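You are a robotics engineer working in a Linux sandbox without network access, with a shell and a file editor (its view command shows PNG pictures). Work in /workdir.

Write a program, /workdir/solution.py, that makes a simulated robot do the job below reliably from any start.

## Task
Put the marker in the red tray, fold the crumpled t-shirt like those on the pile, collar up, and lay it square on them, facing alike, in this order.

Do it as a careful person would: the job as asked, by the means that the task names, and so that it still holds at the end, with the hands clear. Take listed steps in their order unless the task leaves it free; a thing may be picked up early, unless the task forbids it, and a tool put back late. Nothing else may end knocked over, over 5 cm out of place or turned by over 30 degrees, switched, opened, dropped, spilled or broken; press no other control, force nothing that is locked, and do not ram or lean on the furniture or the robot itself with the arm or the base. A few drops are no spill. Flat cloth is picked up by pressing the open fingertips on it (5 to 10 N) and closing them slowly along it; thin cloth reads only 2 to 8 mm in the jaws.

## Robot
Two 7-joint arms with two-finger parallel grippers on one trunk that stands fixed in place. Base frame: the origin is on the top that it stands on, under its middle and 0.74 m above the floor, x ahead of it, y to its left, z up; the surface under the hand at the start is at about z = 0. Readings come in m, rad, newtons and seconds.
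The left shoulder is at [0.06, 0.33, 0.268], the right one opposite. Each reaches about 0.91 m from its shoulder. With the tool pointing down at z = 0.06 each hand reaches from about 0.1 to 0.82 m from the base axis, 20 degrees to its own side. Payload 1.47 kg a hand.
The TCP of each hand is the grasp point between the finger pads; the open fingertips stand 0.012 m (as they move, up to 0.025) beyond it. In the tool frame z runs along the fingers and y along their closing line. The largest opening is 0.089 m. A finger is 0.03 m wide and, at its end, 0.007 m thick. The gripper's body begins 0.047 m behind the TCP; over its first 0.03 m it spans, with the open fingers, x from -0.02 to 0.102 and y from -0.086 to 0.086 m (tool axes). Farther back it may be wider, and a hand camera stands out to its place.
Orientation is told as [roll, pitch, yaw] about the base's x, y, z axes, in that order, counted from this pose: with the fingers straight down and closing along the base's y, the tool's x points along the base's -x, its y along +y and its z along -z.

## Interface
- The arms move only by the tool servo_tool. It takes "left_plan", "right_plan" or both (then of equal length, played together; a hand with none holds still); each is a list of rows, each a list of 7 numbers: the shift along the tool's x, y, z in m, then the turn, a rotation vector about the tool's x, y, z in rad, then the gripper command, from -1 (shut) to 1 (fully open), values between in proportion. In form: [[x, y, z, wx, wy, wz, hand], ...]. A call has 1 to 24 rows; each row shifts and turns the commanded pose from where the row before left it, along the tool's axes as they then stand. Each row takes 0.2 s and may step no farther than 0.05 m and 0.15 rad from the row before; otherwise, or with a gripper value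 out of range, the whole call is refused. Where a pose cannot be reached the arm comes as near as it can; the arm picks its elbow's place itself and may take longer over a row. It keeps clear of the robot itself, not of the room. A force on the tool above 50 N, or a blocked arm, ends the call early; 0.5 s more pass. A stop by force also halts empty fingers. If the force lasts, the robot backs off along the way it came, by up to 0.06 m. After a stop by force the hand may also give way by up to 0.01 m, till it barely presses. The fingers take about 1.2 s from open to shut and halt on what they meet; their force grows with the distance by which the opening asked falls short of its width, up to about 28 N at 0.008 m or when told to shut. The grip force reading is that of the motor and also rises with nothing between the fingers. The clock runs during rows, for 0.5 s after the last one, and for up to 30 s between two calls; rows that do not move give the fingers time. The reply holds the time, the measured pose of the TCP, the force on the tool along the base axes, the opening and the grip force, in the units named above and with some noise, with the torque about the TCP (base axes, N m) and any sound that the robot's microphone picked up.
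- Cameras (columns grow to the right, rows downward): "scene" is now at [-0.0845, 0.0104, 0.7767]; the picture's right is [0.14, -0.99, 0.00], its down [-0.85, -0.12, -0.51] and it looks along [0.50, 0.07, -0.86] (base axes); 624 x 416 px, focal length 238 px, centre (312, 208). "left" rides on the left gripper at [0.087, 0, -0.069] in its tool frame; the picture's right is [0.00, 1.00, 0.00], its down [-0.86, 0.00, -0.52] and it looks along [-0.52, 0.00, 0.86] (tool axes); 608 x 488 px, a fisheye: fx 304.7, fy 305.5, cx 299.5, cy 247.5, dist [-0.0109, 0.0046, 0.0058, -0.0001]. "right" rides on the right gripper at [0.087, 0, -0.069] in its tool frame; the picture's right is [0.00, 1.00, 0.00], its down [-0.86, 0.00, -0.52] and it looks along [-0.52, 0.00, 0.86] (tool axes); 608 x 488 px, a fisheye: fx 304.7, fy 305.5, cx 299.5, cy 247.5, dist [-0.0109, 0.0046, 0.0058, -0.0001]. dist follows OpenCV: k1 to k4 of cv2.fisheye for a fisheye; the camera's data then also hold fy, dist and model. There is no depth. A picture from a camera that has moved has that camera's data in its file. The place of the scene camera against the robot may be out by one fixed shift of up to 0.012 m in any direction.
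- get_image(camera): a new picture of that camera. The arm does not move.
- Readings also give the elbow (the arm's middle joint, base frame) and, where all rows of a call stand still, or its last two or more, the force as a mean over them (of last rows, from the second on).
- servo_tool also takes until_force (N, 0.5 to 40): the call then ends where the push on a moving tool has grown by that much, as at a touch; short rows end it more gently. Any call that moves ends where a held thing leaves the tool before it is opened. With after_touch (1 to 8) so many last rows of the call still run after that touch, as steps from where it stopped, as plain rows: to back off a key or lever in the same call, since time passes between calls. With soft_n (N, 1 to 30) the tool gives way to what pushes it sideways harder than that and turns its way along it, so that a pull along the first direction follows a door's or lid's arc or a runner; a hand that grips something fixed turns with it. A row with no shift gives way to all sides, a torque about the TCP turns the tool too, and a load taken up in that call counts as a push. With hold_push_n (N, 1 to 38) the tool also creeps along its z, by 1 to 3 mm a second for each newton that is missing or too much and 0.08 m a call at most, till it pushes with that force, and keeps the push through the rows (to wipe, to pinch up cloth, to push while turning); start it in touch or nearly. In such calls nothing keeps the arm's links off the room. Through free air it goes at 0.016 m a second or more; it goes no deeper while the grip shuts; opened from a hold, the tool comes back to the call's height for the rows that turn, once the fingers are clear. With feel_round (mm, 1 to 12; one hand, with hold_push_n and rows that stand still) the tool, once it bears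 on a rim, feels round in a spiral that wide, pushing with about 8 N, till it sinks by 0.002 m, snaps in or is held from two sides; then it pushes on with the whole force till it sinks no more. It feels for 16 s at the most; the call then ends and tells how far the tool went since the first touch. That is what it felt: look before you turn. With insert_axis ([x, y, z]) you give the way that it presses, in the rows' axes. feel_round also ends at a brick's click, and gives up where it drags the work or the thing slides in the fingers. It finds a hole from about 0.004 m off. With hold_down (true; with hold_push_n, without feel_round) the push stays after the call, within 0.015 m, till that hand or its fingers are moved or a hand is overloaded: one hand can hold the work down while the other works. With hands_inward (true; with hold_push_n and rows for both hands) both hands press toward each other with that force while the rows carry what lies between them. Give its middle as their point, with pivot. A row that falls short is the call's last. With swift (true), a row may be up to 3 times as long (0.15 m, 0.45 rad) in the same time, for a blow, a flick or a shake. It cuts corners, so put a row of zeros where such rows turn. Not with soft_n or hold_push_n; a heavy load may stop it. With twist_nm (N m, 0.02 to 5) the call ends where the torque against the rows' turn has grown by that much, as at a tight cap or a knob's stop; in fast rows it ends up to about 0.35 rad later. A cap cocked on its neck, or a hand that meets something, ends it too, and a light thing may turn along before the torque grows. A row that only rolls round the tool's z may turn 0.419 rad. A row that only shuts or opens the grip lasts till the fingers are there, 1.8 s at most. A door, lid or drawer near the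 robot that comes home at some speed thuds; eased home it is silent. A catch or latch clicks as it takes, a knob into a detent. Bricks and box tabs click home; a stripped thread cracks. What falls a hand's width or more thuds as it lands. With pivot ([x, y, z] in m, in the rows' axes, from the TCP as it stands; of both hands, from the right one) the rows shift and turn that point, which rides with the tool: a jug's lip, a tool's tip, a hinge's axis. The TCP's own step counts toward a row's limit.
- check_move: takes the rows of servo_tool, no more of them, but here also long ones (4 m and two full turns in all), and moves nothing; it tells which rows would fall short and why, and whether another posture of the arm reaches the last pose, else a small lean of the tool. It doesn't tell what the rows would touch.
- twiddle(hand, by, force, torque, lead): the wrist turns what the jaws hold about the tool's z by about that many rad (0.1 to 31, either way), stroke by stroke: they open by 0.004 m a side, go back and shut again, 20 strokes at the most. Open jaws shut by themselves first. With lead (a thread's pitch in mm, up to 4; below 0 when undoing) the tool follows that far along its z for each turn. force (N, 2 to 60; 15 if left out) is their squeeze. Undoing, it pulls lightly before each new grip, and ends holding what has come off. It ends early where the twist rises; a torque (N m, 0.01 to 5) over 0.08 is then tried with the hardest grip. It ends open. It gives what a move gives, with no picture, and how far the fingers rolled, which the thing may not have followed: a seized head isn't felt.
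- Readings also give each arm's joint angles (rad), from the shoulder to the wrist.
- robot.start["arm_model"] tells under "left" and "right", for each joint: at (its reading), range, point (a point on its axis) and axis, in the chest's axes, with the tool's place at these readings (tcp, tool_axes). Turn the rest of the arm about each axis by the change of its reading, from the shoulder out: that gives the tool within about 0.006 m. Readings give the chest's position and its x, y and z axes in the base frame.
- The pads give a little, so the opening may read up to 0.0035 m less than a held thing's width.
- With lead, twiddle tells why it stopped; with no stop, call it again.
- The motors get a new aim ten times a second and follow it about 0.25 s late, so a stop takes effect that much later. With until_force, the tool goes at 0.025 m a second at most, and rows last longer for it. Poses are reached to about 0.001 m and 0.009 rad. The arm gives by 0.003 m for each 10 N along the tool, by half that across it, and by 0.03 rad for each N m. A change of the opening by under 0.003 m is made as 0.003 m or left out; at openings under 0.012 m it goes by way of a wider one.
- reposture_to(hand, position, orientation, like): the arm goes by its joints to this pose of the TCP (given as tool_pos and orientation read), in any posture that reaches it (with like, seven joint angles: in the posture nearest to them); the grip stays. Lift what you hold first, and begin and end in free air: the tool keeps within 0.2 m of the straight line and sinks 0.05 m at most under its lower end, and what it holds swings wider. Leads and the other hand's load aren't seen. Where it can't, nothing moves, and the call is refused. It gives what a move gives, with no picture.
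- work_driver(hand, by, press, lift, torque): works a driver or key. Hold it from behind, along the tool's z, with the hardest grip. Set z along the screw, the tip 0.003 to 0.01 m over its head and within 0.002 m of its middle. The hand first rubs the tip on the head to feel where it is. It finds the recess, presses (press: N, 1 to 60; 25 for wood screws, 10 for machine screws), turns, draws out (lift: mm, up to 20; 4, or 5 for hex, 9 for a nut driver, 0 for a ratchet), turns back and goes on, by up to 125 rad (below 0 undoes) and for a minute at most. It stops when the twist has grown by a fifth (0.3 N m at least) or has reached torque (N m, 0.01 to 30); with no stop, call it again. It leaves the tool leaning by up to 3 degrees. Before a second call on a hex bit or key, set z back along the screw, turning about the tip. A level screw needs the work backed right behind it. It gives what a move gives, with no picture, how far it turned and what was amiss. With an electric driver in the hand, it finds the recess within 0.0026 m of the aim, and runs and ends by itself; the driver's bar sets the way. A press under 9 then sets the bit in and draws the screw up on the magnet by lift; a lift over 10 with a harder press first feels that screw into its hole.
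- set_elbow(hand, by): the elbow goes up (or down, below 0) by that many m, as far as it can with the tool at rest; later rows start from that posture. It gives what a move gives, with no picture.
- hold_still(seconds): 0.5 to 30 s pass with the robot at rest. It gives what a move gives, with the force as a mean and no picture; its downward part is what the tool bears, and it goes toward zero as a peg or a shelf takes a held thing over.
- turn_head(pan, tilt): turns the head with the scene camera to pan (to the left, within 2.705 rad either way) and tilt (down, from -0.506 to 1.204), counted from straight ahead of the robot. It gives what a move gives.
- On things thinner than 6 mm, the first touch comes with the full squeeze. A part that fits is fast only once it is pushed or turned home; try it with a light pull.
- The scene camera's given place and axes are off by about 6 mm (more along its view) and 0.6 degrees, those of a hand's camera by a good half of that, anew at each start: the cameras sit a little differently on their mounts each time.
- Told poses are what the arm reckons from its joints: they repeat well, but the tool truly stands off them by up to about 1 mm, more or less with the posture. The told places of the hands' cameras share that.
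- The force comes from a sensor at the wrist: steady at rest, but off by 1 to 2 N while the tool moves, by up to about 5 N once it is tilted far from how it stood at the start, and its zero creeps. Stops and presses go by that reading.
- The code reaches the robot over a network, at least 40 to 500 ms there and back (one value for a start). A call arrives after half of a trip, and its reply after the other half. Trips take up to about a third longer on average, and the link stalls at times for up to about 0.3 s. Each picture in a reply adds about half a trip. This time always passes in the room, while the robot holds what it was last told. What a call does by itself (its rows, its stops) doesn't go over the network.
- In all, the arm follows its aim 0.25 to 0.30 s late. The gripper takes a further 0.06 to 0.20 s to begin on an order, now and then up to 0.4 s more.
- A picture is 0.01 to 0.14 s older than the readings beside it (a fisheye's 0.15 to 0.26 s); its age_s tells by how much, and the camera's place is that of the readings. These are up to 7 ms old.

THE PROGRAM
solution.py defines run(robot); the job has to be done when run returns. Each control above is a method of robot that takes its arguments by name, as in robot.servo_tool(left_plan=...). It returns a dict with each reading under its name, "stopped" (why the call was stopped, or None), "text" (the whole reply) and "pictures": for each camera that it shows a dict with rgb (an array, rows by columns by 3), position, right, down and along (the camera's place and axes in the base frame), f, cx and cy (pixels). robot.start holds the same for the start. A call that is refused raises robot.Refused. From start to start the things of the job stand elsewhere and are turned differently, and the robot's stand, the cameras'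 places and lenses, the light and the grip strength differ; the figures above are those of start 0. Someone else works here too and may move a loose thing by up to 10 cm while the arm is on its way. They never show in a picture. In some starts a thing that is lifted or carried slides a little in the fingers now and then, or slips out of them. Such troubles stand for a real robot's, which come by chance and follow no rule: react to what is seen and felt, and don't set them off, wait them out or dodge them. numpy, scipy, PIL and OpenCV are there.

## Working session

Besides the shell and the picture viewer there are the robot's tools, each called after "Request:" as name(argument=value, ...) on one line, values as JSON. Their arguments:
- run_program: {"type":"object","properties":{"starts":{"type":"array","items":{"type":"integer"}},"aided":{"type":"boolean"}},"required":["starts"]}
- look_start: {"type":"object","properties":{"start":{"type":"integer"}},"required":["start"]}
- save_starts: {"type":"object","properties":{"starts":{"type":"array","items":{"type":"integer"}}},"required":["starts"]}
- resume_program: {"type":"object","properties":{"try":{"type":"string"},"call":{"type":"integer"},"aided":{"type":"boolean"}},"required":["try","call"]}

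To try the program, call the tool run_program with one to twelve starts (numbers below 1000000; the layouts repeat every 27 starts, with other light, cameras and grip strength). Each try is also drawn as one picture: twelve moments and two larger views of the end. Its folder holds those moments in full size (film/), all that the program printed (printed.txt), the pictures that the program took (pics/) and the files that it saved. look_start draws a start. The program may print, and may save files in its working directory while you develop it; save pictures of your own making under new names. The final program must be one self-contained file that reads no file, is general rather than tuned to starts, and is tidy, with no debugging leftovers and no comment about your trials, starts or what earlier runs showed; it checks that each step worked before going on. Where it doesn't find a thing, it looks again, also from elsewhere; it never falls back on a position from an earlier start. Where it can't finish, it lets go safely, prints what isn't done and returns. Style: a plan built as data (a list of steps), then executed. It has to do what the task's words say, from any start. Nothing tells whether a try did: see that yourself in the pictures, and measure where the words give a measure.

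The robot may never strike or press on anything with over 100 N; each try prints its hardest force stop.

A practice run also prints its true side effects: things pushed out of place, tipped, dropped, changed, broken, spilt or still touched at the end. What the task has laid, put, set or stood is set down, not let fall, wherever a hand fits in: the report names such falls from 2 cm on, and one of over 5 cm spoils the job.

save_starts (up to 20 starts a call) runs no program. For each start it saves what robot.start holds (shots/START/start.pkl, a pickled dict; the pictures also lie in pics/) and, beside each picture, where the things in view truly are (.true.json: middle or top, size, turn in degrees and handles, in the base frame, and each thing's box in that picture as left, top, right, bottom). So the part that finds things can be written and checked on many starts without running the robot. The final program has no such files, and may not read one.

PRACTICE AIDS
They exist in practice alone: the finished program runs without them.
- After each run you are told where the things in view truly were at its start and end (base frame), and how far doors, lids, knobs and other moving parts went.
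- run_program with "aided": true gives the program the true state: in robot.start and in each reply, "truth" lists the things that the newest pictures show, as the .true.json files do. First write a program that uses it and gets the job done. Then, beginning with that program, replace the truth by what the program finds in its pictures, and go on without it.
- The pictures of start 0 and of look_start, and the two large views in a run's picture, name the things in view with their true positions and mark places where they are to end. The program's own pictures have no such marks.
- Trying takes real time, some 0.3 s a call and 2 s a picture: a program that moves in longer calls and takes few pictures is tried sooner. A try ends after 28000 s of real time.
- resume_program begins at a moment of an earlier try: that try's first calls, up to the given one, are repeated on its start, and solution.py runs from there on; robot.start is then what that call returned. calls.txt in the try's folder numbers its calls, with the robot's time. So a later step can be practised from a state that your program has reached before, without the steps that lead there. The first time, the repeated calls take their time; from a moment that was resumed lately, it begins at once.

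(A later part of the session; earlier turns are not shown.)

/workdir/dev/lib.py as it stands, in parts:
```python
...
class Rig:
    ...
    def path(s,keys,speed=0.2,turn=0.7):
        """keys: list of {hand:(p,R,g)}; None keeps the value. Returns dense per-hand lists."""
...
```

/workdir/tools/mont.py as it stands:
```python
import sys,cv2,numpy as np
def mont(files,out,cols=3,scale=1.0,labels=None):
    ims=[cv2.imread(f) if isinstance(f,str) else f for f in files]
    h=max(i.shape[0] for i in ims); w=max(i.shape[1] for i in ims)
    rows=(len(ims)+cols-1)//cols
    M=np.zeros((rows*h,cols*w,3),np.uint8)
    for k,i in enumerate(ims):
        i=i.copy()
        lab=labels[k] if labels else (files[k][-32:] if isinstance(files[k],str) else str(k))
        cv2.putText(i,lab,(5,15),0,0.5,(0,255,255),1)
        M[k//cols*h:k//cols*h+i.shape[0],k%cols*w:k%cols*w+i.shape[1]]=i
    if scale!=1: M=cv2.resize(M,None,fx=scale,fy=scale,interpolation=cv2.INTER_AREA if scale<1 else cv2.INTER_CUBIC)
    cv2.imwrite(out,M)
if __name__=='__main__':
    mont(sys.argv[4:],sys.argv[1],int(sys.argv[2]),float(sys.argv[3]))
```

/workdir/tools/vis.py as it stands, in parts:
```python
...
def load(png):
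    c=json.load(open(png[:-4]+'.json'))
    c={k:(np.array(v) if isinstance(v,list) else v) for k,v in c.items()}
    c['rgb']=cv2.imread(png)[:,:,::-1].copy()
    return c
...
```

View /workdir/v/m1.png

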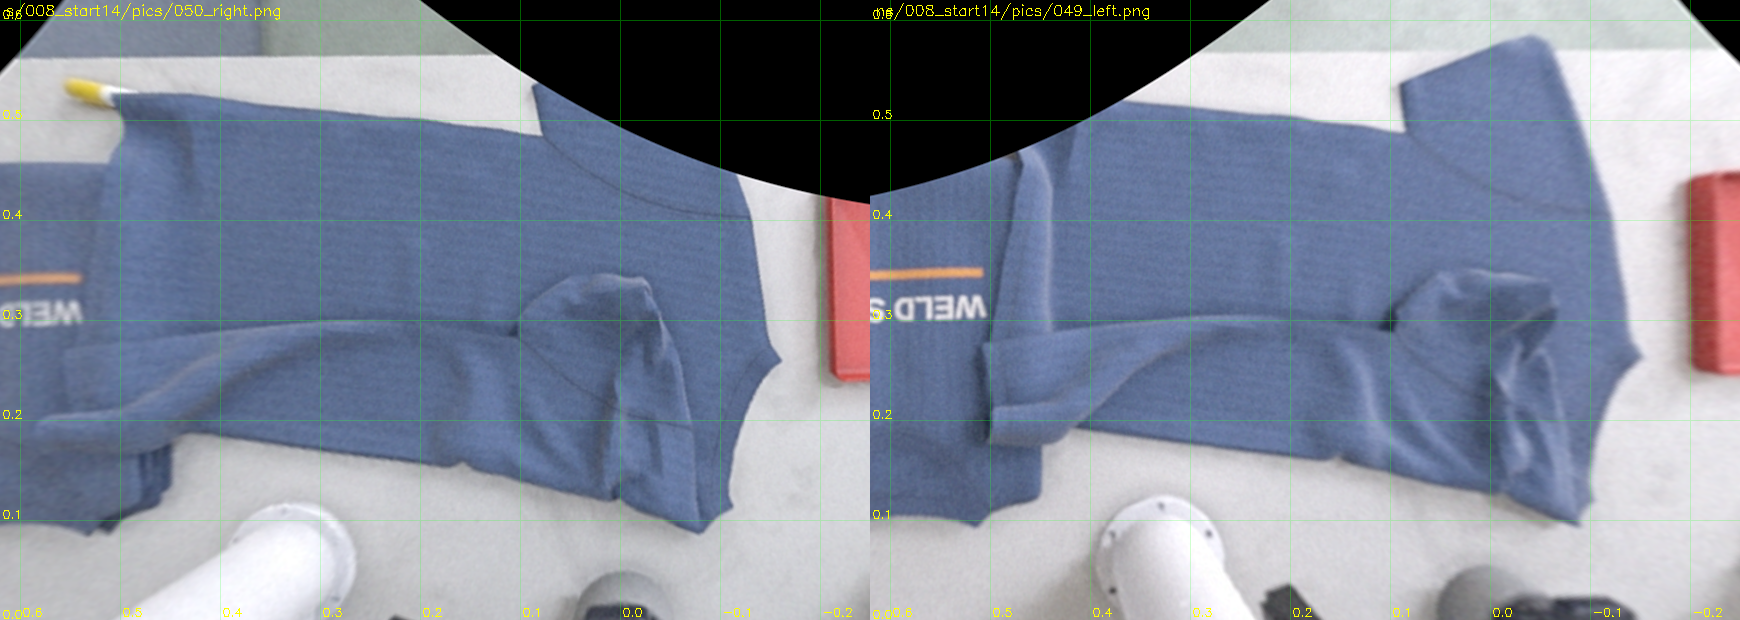

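```bash
cd /workdir; mkdir -p src; cat > src/a_head.py <<'E'
"""Put the marker in the tray, fold the t-shirt and lay it on the pile.

Everything is in the robot's base frame; lengths are in metres, headings in degrees.
"""
import math

import cv2
import numpy as np
from scipy import ndimage, optimize
from scipy.spatial.transform import Rotation


class Trouble(Exception):
    """A step did not do what it should."""


def unit(heading):
    return np.array([math.cos(math.radians(heading)), math.sin(math.radians(heading))])


def heading_of(v):
    return math.degrees(math.atan2(v[1], v[0]))


def nearest_turn(angle, to, period=360.0):
    """The angle, give or take whole periods, that is nearest to `to`."""
    return to + (angle - to + period / 2) % period - period / 2


E
cat > src/b_see.py <<'E'
# ---------------------------------------------------------------- seeing

CELL = 0.002
GRID_X = np.arange(-0.10, 0.76, CELL)
GRID_Y = np.arange(-0.50, 0.92, CELL)
GRID = np.stack(np.meshgrid(GRID_X, GRID_Y, indexing="ij"), axis=-1)


def project(picture, points):
    """Pixel (column, row) of points in the base frame."""
    d = points - picture["position"]
    x, y, z = d @ picture["right"], d @ picture["down"], d @ picture["along"]
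    if picture.get("model") == "fisheye":
        r = np.hypot(x, y) + 1e-9
        t = np.arctan2(r, z)
        scale = t * np.polyval([*picture["dist"][::-1], 1.0], t * t) / r
    else:
        scale = 1.0 / np.maximum(z, 1e-6)
    return (picture["cx"] + picture["f"] * scale * x,
            picture["cy"] + picture.get("fy", picture["f"]) * scale * y)


def disc(radius):
    n = 2 * int(round(radius / CELL)) + 1
    return cv2.getStructuringElement(cv2.MORPH_ELLIPSE, (n, n))


def morph(mask, operation, radius):
    return cv2.morphologyEx(mask.astype(np.uint8), operation, disc(radius)) > 0


def blobs(mask, least_area):
    """Connected parts of a mask, the largest first."""
    count, labels, stats, _ = cv2.connectedComponentsWithStats(mask.astype(np.uint8))
    order = sorted(range(1, count), key=lambda i: -stats[i, cv2.CC_STAT_AREA])
    return [labels == i for i in order if stats[i, cv2.CC_STAT_AREA] * CELL ** 2 >= least_area]


def sample(image, points):
    """Values of a map of the table at (x, y) points."""
    cells = (np.asarray(points) - GRID[0, 0]) / CELL
    return ndimage.map_coordinates(image.astype(np.float32, copy=False), np.moveaxis(cells, -1, 0),
                                   order=1, mode="nearest")


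def outline(mask):
    """The outer boundary of a mask's largest part, as (x, y) points."""
    found = cv2.findContours(mask.astype(np.uint8), cv2.RETR_EXTERNAL, cv2.CHAIN_APPROX_NONE)[0]
    return max(found, key=cv2.contourArea)[:, 0, ::-1] * CELL + GRID[0, 0]


def long_axis(points):
    """Middle, heading, length and width of an elongated patch of points."""
    middle = points.mean(axis=0)
    spread, axes = np.linalg.eigh(np.cov((points - middle).T))
    return middle, heading_of(axes[:, 1]), *np.sqrt(12 * spread[::-1])


class Box:
    """A rectangle on the table; its length lies along `heading`."""

    def __init__(self, middle, heading, length=0.0, width=0.0):
        self.middle, self.heading = np.array(middle, float), heading
        self.length, self.width = length, width
        self.along, self.across = unit(heading), unit(heading + 90)

    @classmethod
    def around(cls, points, near=0.0):
        """The smallest box round the points, with its length within 45 degrees of `near`."""
        angle = cv2.minAreaRect((points * 1000).astype(np.float32))[2]
        frame = cls((0, 0), nearest_turn(angle, near, 90))
        local = frame.local(points)
        low, high = local.min(axis=0), local.max(axis=0)
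        return cls(frame.at(*(low + high) / 2), frame.heading, *(high - low))

    def at(self, along, across):
        return self.middle + along * self.along + across * self.across

    def local(self, points):
        return (np.asarray(points) - self.middle) @ np.array([self.along, self.across]).T

    def covers(self, points, margin=0.0):
        return np.all(np.abs(self.local(points)) <= np.array([self.length, self.width]) / 2 + margin, axis=-1)


class View:
    """A picture redrawn as a map of the level plane at `height`, with the table's colour taken out."""

    def __init__(self, picture, height=0.0):
        self.picture, self.height = picture, height
        rgb = np.asarray(picture["rgb"], np.float32)
        column, row = project(picture, np.dstack([GRID, np.full(GRID.shape[:2], height)]))
        self.seen = (column > 1) & (column < rgb.shape[1] - 2) & (row > 1) & (row < rgb.shape[0] - 2)
        if picture.get("model") == "fisheye":
            lens = np.hypot(column - picture["cx"], row - picture["cy"]) < 325
            fingers = (row > 255) & (np.abs(column - picture["cx"]) < 165 + 0.7 * (row - 255))
            self.seen &= lens & ~fingers
        flat = cv2.remap(rgb, column.astype(np.float32), row.astype(np.float32), cv2.INTER_LINEAR)
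        self.rgb = cv2.GaussianBlur(flat, (0, 0), 0.6) / self.white(rgb) + 1e-3
        red, green, blue = np.moveaxis(self.rgb, -1, 0)
        self.grey = self.rgb.mean(axis=-1)
        self.blue = self.seen & (blue > 1.62 * red) & (blue > 1.25 * green) & (blue > 0.08)
        self.red = self.seen & (red > 1.7 * green) & (red > 1.7 * blue) & (green < 1.25 * blue) & (red > 0.2)
        warm = self.seen & (red > 1.35 * blue) & (green > 1.15 * blue) & (red > 0.3)
        self.yellow = warm & (green > 0.74 * red) & (green > 1.6 * blue)
        self.orange = warm & (green < 0.78 * red) & ~self.red

    @staticmethod
    def white(rgb):
        """The colour of the bright, nearly grey things in a picture: the table and the arms."""
        pixels = rgb[::4, ::4].reshape(-1, 3)
        pixels = pixels[(pixels.min(axis=1) > 0.72 * pixels.max(axis=1)) & (pixels.min(axis=1) > 40)]
        if len(pixels) < 100:
            return np.full(3, 180.0, np.float32)
        light = pixels.sum(axis=1)
        return np.median(pixels[light >= np.percentile(light, 60)], axis=0)

    def cloth(self, edge):
        """Where cloth lies this side of the table's far edge, print included."""
        mask = morph(self.blue & (GRID[..., 0] < edge), cv2.MORPH_OPEN, CELL)
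        printed = morph(mask, cv2.MORPH_CLOSE, 0.02) & morph(self.orange, cv2.MORPH_DILATE, 0.07)
        return ndimage.binary_fill_holes(mask | printed)


def find_table_edge(view):
    """The x of the table's far edge: the farthest straight step from a bright top down to the floor."""
    neutral = view.rgb.min(axis=-1)
    step = np.zeros_like(neutral)
    step[3:-3] = neutral[:-6] - neutral[6:]
    bright = np.roll(neutral, 3, axis=0) > 0.6
    usable = morph(view.seen, cv2.MORPH_ERODE, 0.01) & (np.abs(GRID[..., 1] - 0.2) < 0.5)
    votes = (np.clip(step, 0, 0.3) * (bright & usable)).sum(axis=1) * (GRID_X > 0.3)
    votes = ndimage.uniform_filter1d(votes, 3)
    if votes.max() * CELL < 0.03:
        return None
    peak = np.flatnonzero(votes > 0.6 * votes.max())[-1]
    near = slice(peak - 8, peak + 4)
    return float(np.average(GRID_X[near], weights=votes[near] ** 2))


MARKER_LENGTH, MARKER_RADIUS, MARKER_CAP = 0.13, 0.01, 0.038


def find_marker(picture):
    """The marker as a Box: its yellow cap, and the way in which a barrel leads off from that."""
    view = View(picture, MARKER_RADIUS)
    for cap in blobs(morph(view.yellow, cv2.MORPH_OPEN, CELL), 2.5e-4):
        middle, axis, length, width = long_axis(GRID[cap])
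        if not (length < 0.06 and 0.012 < width < 0.035):
            continue
        light = np.minimum(view.rgb[..., 2], 1.3)
        best = None
        for heading in np.concatenate([axis + np.arange(-30, 31), axis + np.arange(150, 211)]):
            frame = Box(middle, heading)
            along, across = np.meshgrid(np.arange(0.026, 0.104, 0.003), np.arange(-0.015, 0.0151, 0.0015))
            strip = sample(light, frame.at(along[..., None], across[..., None]))
            slope = np.median(np.diff(strip, axis=1 - 1), axis=1)
            barrel = np.percentile(strip[7:14], 20)
            score = np.abs(slope).sum() * min(barrel, 0.7) ** 2
            if best is None or score > best[0]:
                best = score, frame
        frame = best[1]
        return Box(frame.at((MARKER_LENGTH - MARKER_CAP) / 2, 0), frame.heading, MARKER_LENGTH, 2 * MARKER_RADIUS)
    return None


TRAY_RIM = 0.025


def find_tray(picture):
    view = View(picture, 0.8 * TRAY_RIM)
    for part in blobs(morph(view.red, cv2.MORPH_CLOSE, 0.006), 0.008):
        if (morph(part, cv2.MORPH_DILATE, 0.004) & ~view.seen).any():
            continue
        points = cv2.convexHull(GRID[part].astype(np.float32))[:, 0]
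        return Box.around(points, long_axis(GRID[part])[1])
    return None


def find_prints(view):
    """Each chest print as a Box at its orange bar, heading from the collar toward the hem."""
    prints = []
    letters = view.seen & (view.rgb.min(axis=-1) > 0.45) & ~view.orange
    letters &= morph(view.blue, cv2.MORPH_CLOSE, 0.014)
    for bar in blobs(morph(view.orange & morph(view.blue, cv2.MORPH_CLOSE, 0.02), cv2.MORPH_CLOSE, 0.004), 4e-4):
        middle, axis, length, width = long_axis(GRID[bar])
        if length < 0.07 or width > 0.03:
            continue
        sides = [Box(middle + 0.03 * unit(axis + turn), axis + turn, 0.04, length) for turn in (90, -90)]
        collar_side = max(sides, key=lambda side: (letters & side.covers(GRID)).sum())
        prints.append(Box(middle, nearest_turn(collar_side.heading + 180, 0), width, length))
    return prints


PILE_HEIGHT = 0.04


def find_pile(picture, edge):
    """The pile as a Box heading from its collar toward its fold, and its print."""
    view = View(picture, 0.8 * PILE_HEIGHT)
    cloth = view.cloth(edge)
    for core in blobs(morph(cloth, cv2.MORPH_OPEN, 0.05), 0.07):
        marks = [mark for mark in find_prints(View(picture, PILE_HEIGHT)) if sample(core, [mark.middle])[0] > 0.5]
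        if not marks:
            continue
        rough = Box.around(GRID[core], marks[0].heading)
        if core.sum() * CELL ** 2 < 0.85 * rough.length * rough.width:
            continue
        local = rough.local(GRID[cloth & rough.covers(GRID, 0.035)])
        ends = np.percentile(local[np.abs(local[:, 1]) < rough.width / 2 - 0.02, 0], [0.1, 99.7])
        middle = rough.at(ends.mean(), 0)
        pile = Box(middle, rough.heading, ends[1] - ends[0], rough.width)
        if not (pile.covers(GRID, 0.005) & ~view.seen).any():
            return pile, marks[0]
    return None


E
cat > tools/tperc.py <<'E'
import sys,json,pickle; sys.path.insert(0,'tools')
exec(open('src/a_head.py').read()+open('src/b_see.py').read())
import vis
def truth(i):
    T={}
    for c in ['scene','left','right']:
        for x in json.load(open(f'shots/{i}/pics/000_{c}.true.json'))['things']:
            if 'centre' in x: T[x['name']]=x
    return T
def show(v):
    im=np.clip(v.rgb[:,:,::-1]*170,0,255).astype(np.uint8); im[~v.seen]//=3
    for m,c in((v.cloth(0.7),(255,255,0)),(v.red,(0,255,0)),(v.yellow,(255,0,255)),(v.orange,(0,0,255))):
        cv2.drawContours(im,cv2.findContours(m.astype(np.uint8),cv2.RETR_LIST,1)[0],-1,c,1)
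    return np.ascontiguousarray(im[::-1,::-1])
if __name__=='__main__':
  ims=[]
  for i in range(30):
    s=pickle.load(open(f'shots/{i}/start.pkl','rb')); T=truth(i); o=[str(i)]
    e0=T['blue work t-shirt']['centre'][0]+0.213
    for c in ['left','right']:
        p=s['pictures'][c]; v=View(p)
        e=find_table_edge(v); m=find_marker(p); t=find_tray(p)
        o.append(c[0]+' e%s'%(e and round((e-e0)*1000)))
        if m: o.append('M%s %d'%(np.round((m.middle-T['marker']['centre'][:2])*1000).astype(int),nearest_turn(m.heading-T['marker']['yaw'],0,180)))
        if t: o.append('T%s %d'%(np.round((t.middle-T['red tray']['centre'][:2])*1000).astype(int),nearest_turn(t.heading-T['red tray']['yaw']+90,0,180)))
        if i in(3,9,22,12): ims.append(show(v))
    print(*o)
  vis.mont(ims,'v/m1.png',3,0.8)
  p=pickle.load(open('shots/23/start.pkl','rb'))['pictures']['left']
  r=find_pile(p,0.61); print(r and [vars(b) for b in r])
E
python3 tools/tperc.py
```

```text
0 l e2 M[-5  0] 0 r e3 M[ 0 10] 0 T[-4  4] 0
1 l e7 M[-1 -4] 0 r e2 M[-4 -2] 0
2 l e4 M[-3  2] 1 r e10 M[ 3 10] 3 T[ 1 -2] 0
3 l e1 M[-5 -3] 3 r e2 M[-4  7] -3 T[0 1] 0
4 l e3 M[-4 -2] 0 r e5 M[ 1 12] -1
5 l e3 M[-4  5] -1 r e2 M[-2  8] 0
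6 l e5 r e5 M[3 3] -2
7 l e8 r e1
8 l e10 r e3 M[ -2 -11] 0
9 l e4 M[1 2] 2 r e3 M[-5 -3] 0 T[1 5] 0
10 l e-1 M[-8  1] 0 r e7
11 l e3 M[-1  0] 2 r e4 M[-2  8] 0
12 l e1 T[-7  6] 0 r e-2 M[-5  8] 3
13 l e-1 M[-5  0] 0 r e2 M[-4 12] -1 T[-7 -2] 0
14 l e8 r e5
15 l e2 M[-3 -2] 2 r e2 M[-6  7] 0 T[-1  7] 0
16 l e5 M[-2 -6] 0 r e11 M[ 6 14] 0 T[5 2] 0
17 l e0 r e0 M[0 6] -1 T[-3  2] 0
18 l e8 M[1 2] 0 r e-7 M[-14  -8] 0 T[-7 -4] 0
19 l e3 M[-4  2] 0 r e4 M[2 0] -1
20 l e3 M[-3  2] -1 r e9 M[6 1] 0
21 l e6 M[2 4] 0 r e3 M[1 5] 0
22 l e1 M[-4 -1] 0 r e3 M[-3 11] 1 T[-4  2] 0
23 l e-1 r e1 M[-4  0] 2 T[-1  2] 0
24 l e15 M[ 8 15] 6 r e9 M[ 3 10] 0 T[-1  1] 0
25 l e6 M[-2  2] 0 r e2
26 l e4 M[-1 -3] 2 r e3 M[-2 -4] 0
27 l e1 M[-3  0] 0 r e5 M[-1 11] 0
28 l e8 M[1 1] 0 r e1 M[-8  1] 0
29 l e5 M[-1  2] 2 r e-1 M[-7  0] 2 T[-4  7] 0
None
```

View /workdir/v/m1.png

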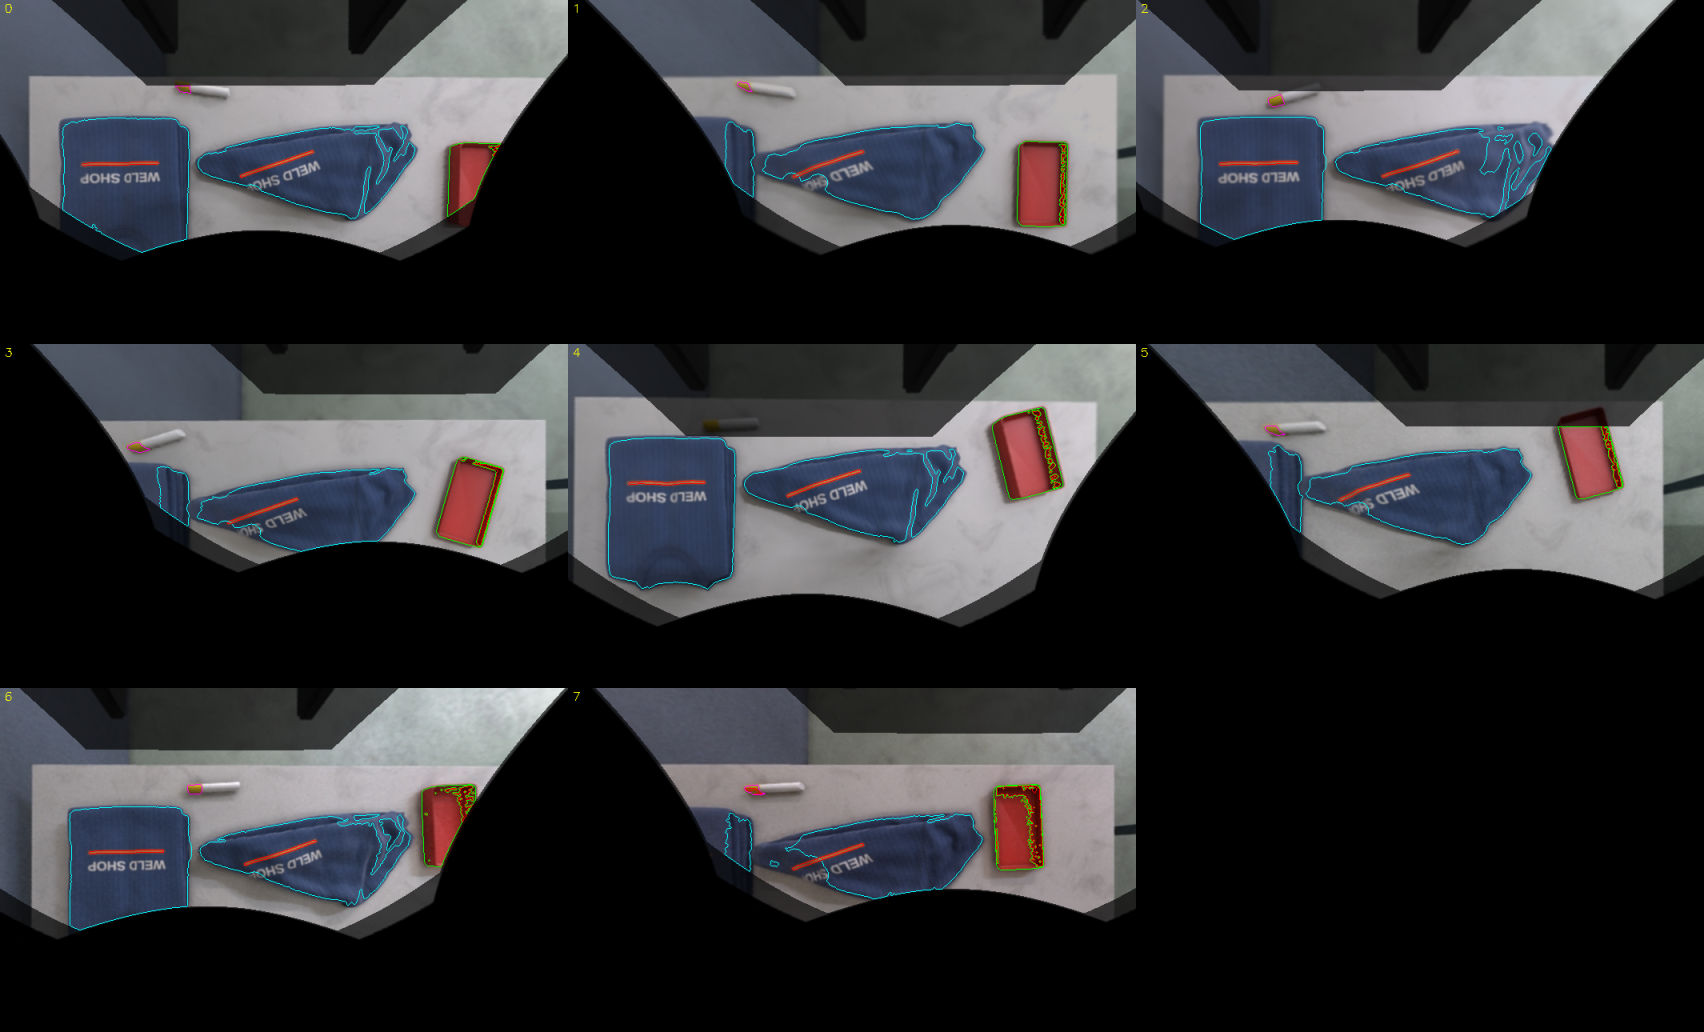

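```bash
cd /workdir; ls; ls runs dev src tools; cat dev/lib.py; cat dev/e4.py
```

```text
dev
pics
runs
shots
solution.py
src
start0
tools
v
dev:
e1.py
e2.py
e3.py
e4.py
lib.py

runs:
003_start3
004_start3
005_start11
005_start14
005_start24
005_start3
006_start14
007_start14
008_start14

src:
a_head.py
b_see.py

tools:
mont.py
o.py
reach.py
tperc.py
vis.py
import math, time, json
import numpy as np
import cv2
from scipy.spatial.transform import Rotation as Rot

HANDS=('left','right')
MODEL={'left': {'at': [1.39085, -0.88366, -0.76306, 2.20749, -0.56566, 1.64253, -2.34136], 'range': [[-3.05433, 3.05433], [-2.02458, 2.05949], [-3.05433, 3.05433], [-0.05236, 3.15905], [-3.05433, 3.05433], [-1.65806, 3.10669], [-3.05433, 3.05433]], 'point': [[0.06, 0.33, 0.0], [0.06, 0.33, 0.0], [0.0195, 0.5529, 0.1859], [0.0595, 0.5357, 0.2152], [0.324, 0.323, 0.3052], [0.324, 0.323, 0.3052], [0.377, 0.2685, 0.2082]], 'axis': [[0.0, 0.0, -1.0], [0.9839, 0.179, 0.0], [0.1383, -0.7606, -0.6343], [0.6325, 0.5607, -0.5343], [-0.695, 0.7154, -0.0721], [0.7172, 0.6968, 0.0004], [-0.0005, 0.0, 1.0]], 'slides': [False, False, False, False, False, False, False], 'tcp': [0.3771, 0.2685, 0.0584], 'tool_axes': [[-1.0, -0.0004, -0.0005], [-0.0004, 1.0, 0.0], [0.0005, 0.0, -1.0]]}, 'right': {'at': [0.63111, -0.16197, 0.07034, 1.9696, 0.01134, 1.33413, -2.4459], 'range': [[-3.05433, 3.05433], [-2.02458, 2.05949], [-3.05433, 3.05433], [-0.05236, 3.15905], [-3.05433, 3.05433], [-1.65806, 3.10669], [-3.05433, 3.05433]], 'point': [[0.06, -0.33, 0.0], [0.06, -0.33, 0.0], [0.0219, -0.3579, 0.2892], [0.0614, -0.3244, 0.2976], [0.3299, -0.0981, 0.2924], [0.3299, -0.0981, 0.2924], [0.3881, -0.0494, 0.1954]], 'axis': [[0.0, 0.0, 1.0], [-0.59, 0.8074, 0.0], [-0.1301, -0.0951, 0.9869], [-0.6445, 0.7645, -0.0113], [0.7448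, 0.6244, -0.2351], [-0.6425, 0.7663, -0.0003], [-0.0003, -0.0007, -1.0]], 'slides': [False, False, False, False, False, False, False], 'tcp': [0.3881, -0.0495, 0.0456], 'tool_axes': [[-1.0, -0.002, 0.0003], [-0.002, 1.0, -0.0007], [-0.0003, -0.0007, -1.0]]}}
def log(*a):
    with open('log.txt','a') as f: print(*a,file=f)
DOWN=np.diag([-1.0,1.0,-1.0])
def ori(yaw=0.0,lean=0.0,toward=0.0):
    """yaw about z (deg); then the fingers lean by `lean` deg so that they point toward heading `toward`."""
    t=math.radians(toward)
    ax=np.array([math.sin(t),-math.cos(t),0.0])
    return Rot.from_rotvec(ax*math.radians(lean)).as_matrix()@Rot.from_euler('z',yaw,degrees=True).as_matrix()@DOWN
def rpy(R): return Rot.from_matrix(R@DOWN.T).as_euler('xyz')
def from_rpy(a): return Rot.from_euler('xyz',a).as_matrix()@DOWN
def gcmd(w): return float(np.clip(2*w/0.089-1,-1,1))

class Rig:
    def __init__(s,robot):
        s.robot=robot; s.p={}; s.R={}; s.g={}; s.n=0; s.t0=time.time()
        s.take(robot.start)
        for h in HANDS:
            w=robot.start[h+'_gripper_width']
            s.g[h]=gcmd(w) if w>0.015 else -1.0
    def take(s,r,sync=False):
        s.n+=1
        if 'left_tool_pos' in r:
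            s.last=r
            for h in HANDS:
                p=np.array(r[h+'_tool_pos'],float); R=from_rpy(r[h+'_orientation'])
                if h not in s.p or sync or r['stopped'] or np.linalg.norm(p-s.p[h])>0.012 or Rot.from_matrix(R.T@s.R[h]).magnitude()>0.1:
                    if h in s.p and not sync and not r['stopped']: log('SHORT',h,p,s.p[h])
                    s.p[h]=p; s.R[h]=R
        return r
    def status(s,tag=''):
        r=s.last
        log('[%d] %s t=%.1f real=%.0f stop=%s'%(s.n-1,tag,r['clock'],time.time()-s.t0,(r['stopped'] or '')[:70]))
        for h in HANDS:
            log('    ',h[0],r[h+'_tool_pos'],np.round(np.degrees(r[h+'_orientation'])).tolist(),'F',r[h+'_contact_force'],'w',r[h+'_gripper_width'],r[h+'_finger_force'],'q',np.round(r[h+'_joint angles'],2).tolist())
    def path(s,keys,speed=0.2,turn=0.7):
        """keys: list of {hand:(p,R,g)}; None keeps the value. Returns dense per-hand lists."""
        hands=[h for h in HANDS if any(h in k for k in keys)]
        cur={h:(s.p[h],s.R[h],s.g[h]) for h in hands}
        out={h:[] for h in hands}
        for k in keys:
            nxt={}; n=k.get('rows',1); v=k.get('speed',speed)
            for h in hands:
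                t=tuple(k.get(h,()))+(None,)*3
                nxt[h]=tuple(cur[h][i] if t[i] is None else (np.array(t[i],float) if i<2 else t[i]) for i in range(3))
                d=np.linalg.norm(nxt[h][0]-cur[h][0]); a=Rot.from_matrix(cur[h][1].T@nxt[h][1]).magnitude()
                n=max(n,math.ceil(d/(v*0.2)-1e-6),math.ceil(a/(turn*0.2)-1e-6))
            for h in hands:
                w=Rot.from_matrix(cur[h][1].T@nxt[h][1]).as_rotvec()
                for i in range(1,n+1):
                    f=i/n
                    out[h].append((cur[h][0]+f*(nxt[h][0]-cur[h][0]),cur[h][1]@Rot.from_rotvec(w*f).as_matrix(),cur[h][2]+f*(nxt[h][2]-cur[h][2])))
            cur=nxt
        return out
    def rows(s,h,seq,p,R):
        rows=[]
        for q,Q,g in seq:
            rows.append([*map(float,R.T@(q-p)),*map(float,Rot.from_matrix(R.T@Q).as_rotvec()),float(g)])
            p,R=q,Q
        return rows
    def move(s,*keys,speed=0.2,turn=0.65,**kw):
        out=s.path(keys,speed,turn)
        n=len(next(iter(out.values())))
        calls=math.ceil(n/24); per=math.ceil(n/calls)
        for i in range(0,n,per):
            plans={}
            for h,seq in out.items():
                rows=s.rows(h,seq[i:i+per],s.p[h],s.R[h])
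                lim=3 if kw.get('swift') else 1
                if np.linalg.norm(rows[0][:3])>0.0495*lim or np.linalg.norm(rows[0][3:6])>0.149*lim:
                    print('LAG',h,rows[0]); return s.last
                plans[h+'_plan']=rows
                s.p[h],s.R[h],s.g[h]=seq[i:i+per][-1]
            r=s.take(s.robot.servo_tool(**plans,**kw))
            if r['stopped']: break
        return r
    def go(s,h,p=None,R=None,g=None,**kw): return s.move({h:(p,R,g)},**kw)
    def repose(s,h,p,R,like=None):
        kw={} if like is None else {'like':[float(x) for x in like]}
        return s.take(s.robot.reposture_to(hand=h,position=[float(x) for x in p],orientation=[float(x) for x in rpy(R)],**kw),True)
    def pic(s,cam,tag=None):
        r=s.take(s.robot.get_image(camera=cam))
        c=r['pictures'][cam]
        if tag:
            cv2.imwrite('%s.png'%tag,c['rgb'][:,:,::-1])
            json.dump({k:(v.tolist() if hasattr(v,'tolist') else v) for k,v in c.items() if k!='rgb'},open(tag+'.json','w'))
        s.truth(r)
        return c
    def truth(s,r):
        for t in r.get('truth',[]) or []:
            if isinstance(t,dict) and 'own_corners' in t: log('   TRUTH',{k:v for k,v in t.items() if k in('own_corners','neck','lies_open','top_z')})

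class Arm:
    def __init__(s,m,chest=(0,0,0.268)):
        s.at=np.array(m['at']); s.rng=np.array(m['range']); s.pt=np.array(m['point'])+chest
        s.ax=np.array(m['axis']); s.ax/=np.linalg.norm(s.ax,axis=1)[:,None]
        s.tcp=np.array(m['tcp'])+chest; s.R0=np.array(m['tool_axes']).T
    def fk(s,q):
        R=np.eye(3); t=np.zeros(3); P=[]; A=[]
        for i in range(7):
            P.append(R@s.pt[i]+t); A.append(R@s.ax[i])
            Q=cv2.Rodrigues(s.ax[i]*(q[i]-s.at[i]))[0]
            t=R@(s.pt[i]-Q@s.pt[i])+t; R=R@Q
        return R@s.tcp+t,R@s.R0,np.array(P),np.array(A)
    def ik(s,p,R,q0,iters=80):
        q=np.array(q0,float)
        for _ in range(iters):
            c,C,P,A=s.fk(q)
            e=np.r_[p-c,0.3*cv2.Rodrigues(R@C.T)[0].ravel()]
            if np.linalg.norm(e)<2e-4: break
            J=np.vstack([np.cross(A,c-P).T,0.3*A.T])
            d=J.T@np.linalg.solve(J@J.T+1e-3*np.eye(6),e)
            q=np.clip(q+d*min(1,0.3/(abs(d).max()+1e-9)),s.rng[:,0]+0.03,s.rng[:,1]-0.03)
        return q,np.linalg.norm(e)
def tip(w):
    return 0.012+0.055*(math.sqrt(1-((w/2-0.009)/0.055)**2)-0.7638)
def home(r,h,p,yaw=180):
    arm=Arm(MODEL[h])
    q,e=arm.ik(np.array(p),ori(yaw),[0,-0.2,0,2,0,1.3,0])
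    r.repose(h,p,ori(yaw),q)
def pinch(r,specs,top=0.03,force=5,extra=0.001):
    """specs: {hand:(xy,yaw,w)}"""
    r.move({h:([*xy,top+0.06],ori(yaw),gcmd(w)) for h,(xy,yaw,w) in specs.items()},speed=0.24)
    r.move({h:([*xy,top+tip(w)],) for h,(xy,yaw,w) in specs.items()},speed=0.15)
    for h,(xy,yaw,w) in specs.items():
        r.go(h,[*xy,tip(w)-0.004],until_force=force); r.status('touch')
    keys=[]
    z0={h:r.p[h][2]-tip(w)-extra for h,(xy,yaw,w) in specs.items()}
    for f in np.linspace(1,0,4):
        keys.append({h:([*xy,z0[h]+tip(w*f)],None,gcmd(w*f)) for h,(xy,yaw,w) in specs.items()})
    r.move(*keys); r.status('pinched')
def shirt(r):
    return [t for t in r.last['truth'] if 'own_corners' in t][0]

SH={'left':np.array([0.06,0.33]),'right':np.array([0.06,-0.33])}
def auto(h,p,yaw,lo=0.25,hi=0.6):
    d=np.array(p[:2])-SH[h]; rr=np.hypot(*d)
    for lean in sorted(range(-60,91),key=abs):
        a=math.radians(lean)
        W=(rr-0.247*math.sin(a)-0.076*math.cos(a),p[2]+0.247*math.cos(a)-0.076*math.sin(a)-0.268)
        if lo<=math.hypot(*W)<=hi and W[0]>0.12: break
    else: lean=65
    return ori(yaw,lean,math.degrees(math.atan2(d[1],d[0])))
def A(h,p,yaw,g=None): return (p,auto(h,p,yaw),g)
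def K(l=None,r=None,**kw):
    k=dict(kw)
    if l: k['left']=A('left',list(l[:3]),*l[3:])
    if r: k['right']=A('right',list(r[:3]),*r[3:])
    return k
def run(robot):
    r=Rig(robot); r.status('start')
    r.move(K((0.7,0.42,0.55,270),(0.7,-0.11,0.55,120)),K((0.68,0.47,0.4,270),(0.68,-0.06,0.4,120))); r.status('out')
    r.take(robot.turn_head(pan=0.2,tilt=0.6)); r.pic('scene','curtain'); r.take(robot.turn_head(pan=0.2,tilt=1.1))
    r.move(K((0.63,0.49,0.1,270),(0.62,-0.04,0.08,120)),K((0.36,0.49,0.1,270),(0.26,-0.035,0.08,110))); r.status('low')
    r.pic('scene')
    r.move(K((0.19,0.5,0.22,270),(0.13,-0.025,0.3,100))); r.status('drag')
    r.pic('scene');r.pic('left');r.pic('right')
    r.move(K((0.17,0.505,0.12,270),(0.12,-0.02,0.19,100)),K((0.22,0.5,0.11,270),(0.22,-0.025,0.13,100)),K((0.25,0.5,0.08,270),(0.28,-0.025,0.05,100)),speed=0.14); r.status('over')
    r.pic('scene');r.pic('left');r.pic('right')
    r.move({'left':(None,None,gcmd(0.04)),'right':(None,None,gcmd(0.04))})
    r.move(K((0.26,0.5,0.2,270),(0.29,-0.025,0.2,100)),K((0.25,0.42,0.42,200),(0.25,0.0,0.42,160))); r.status('up')
    r.pic('scene');r.pic('left');r.pic('right')
```

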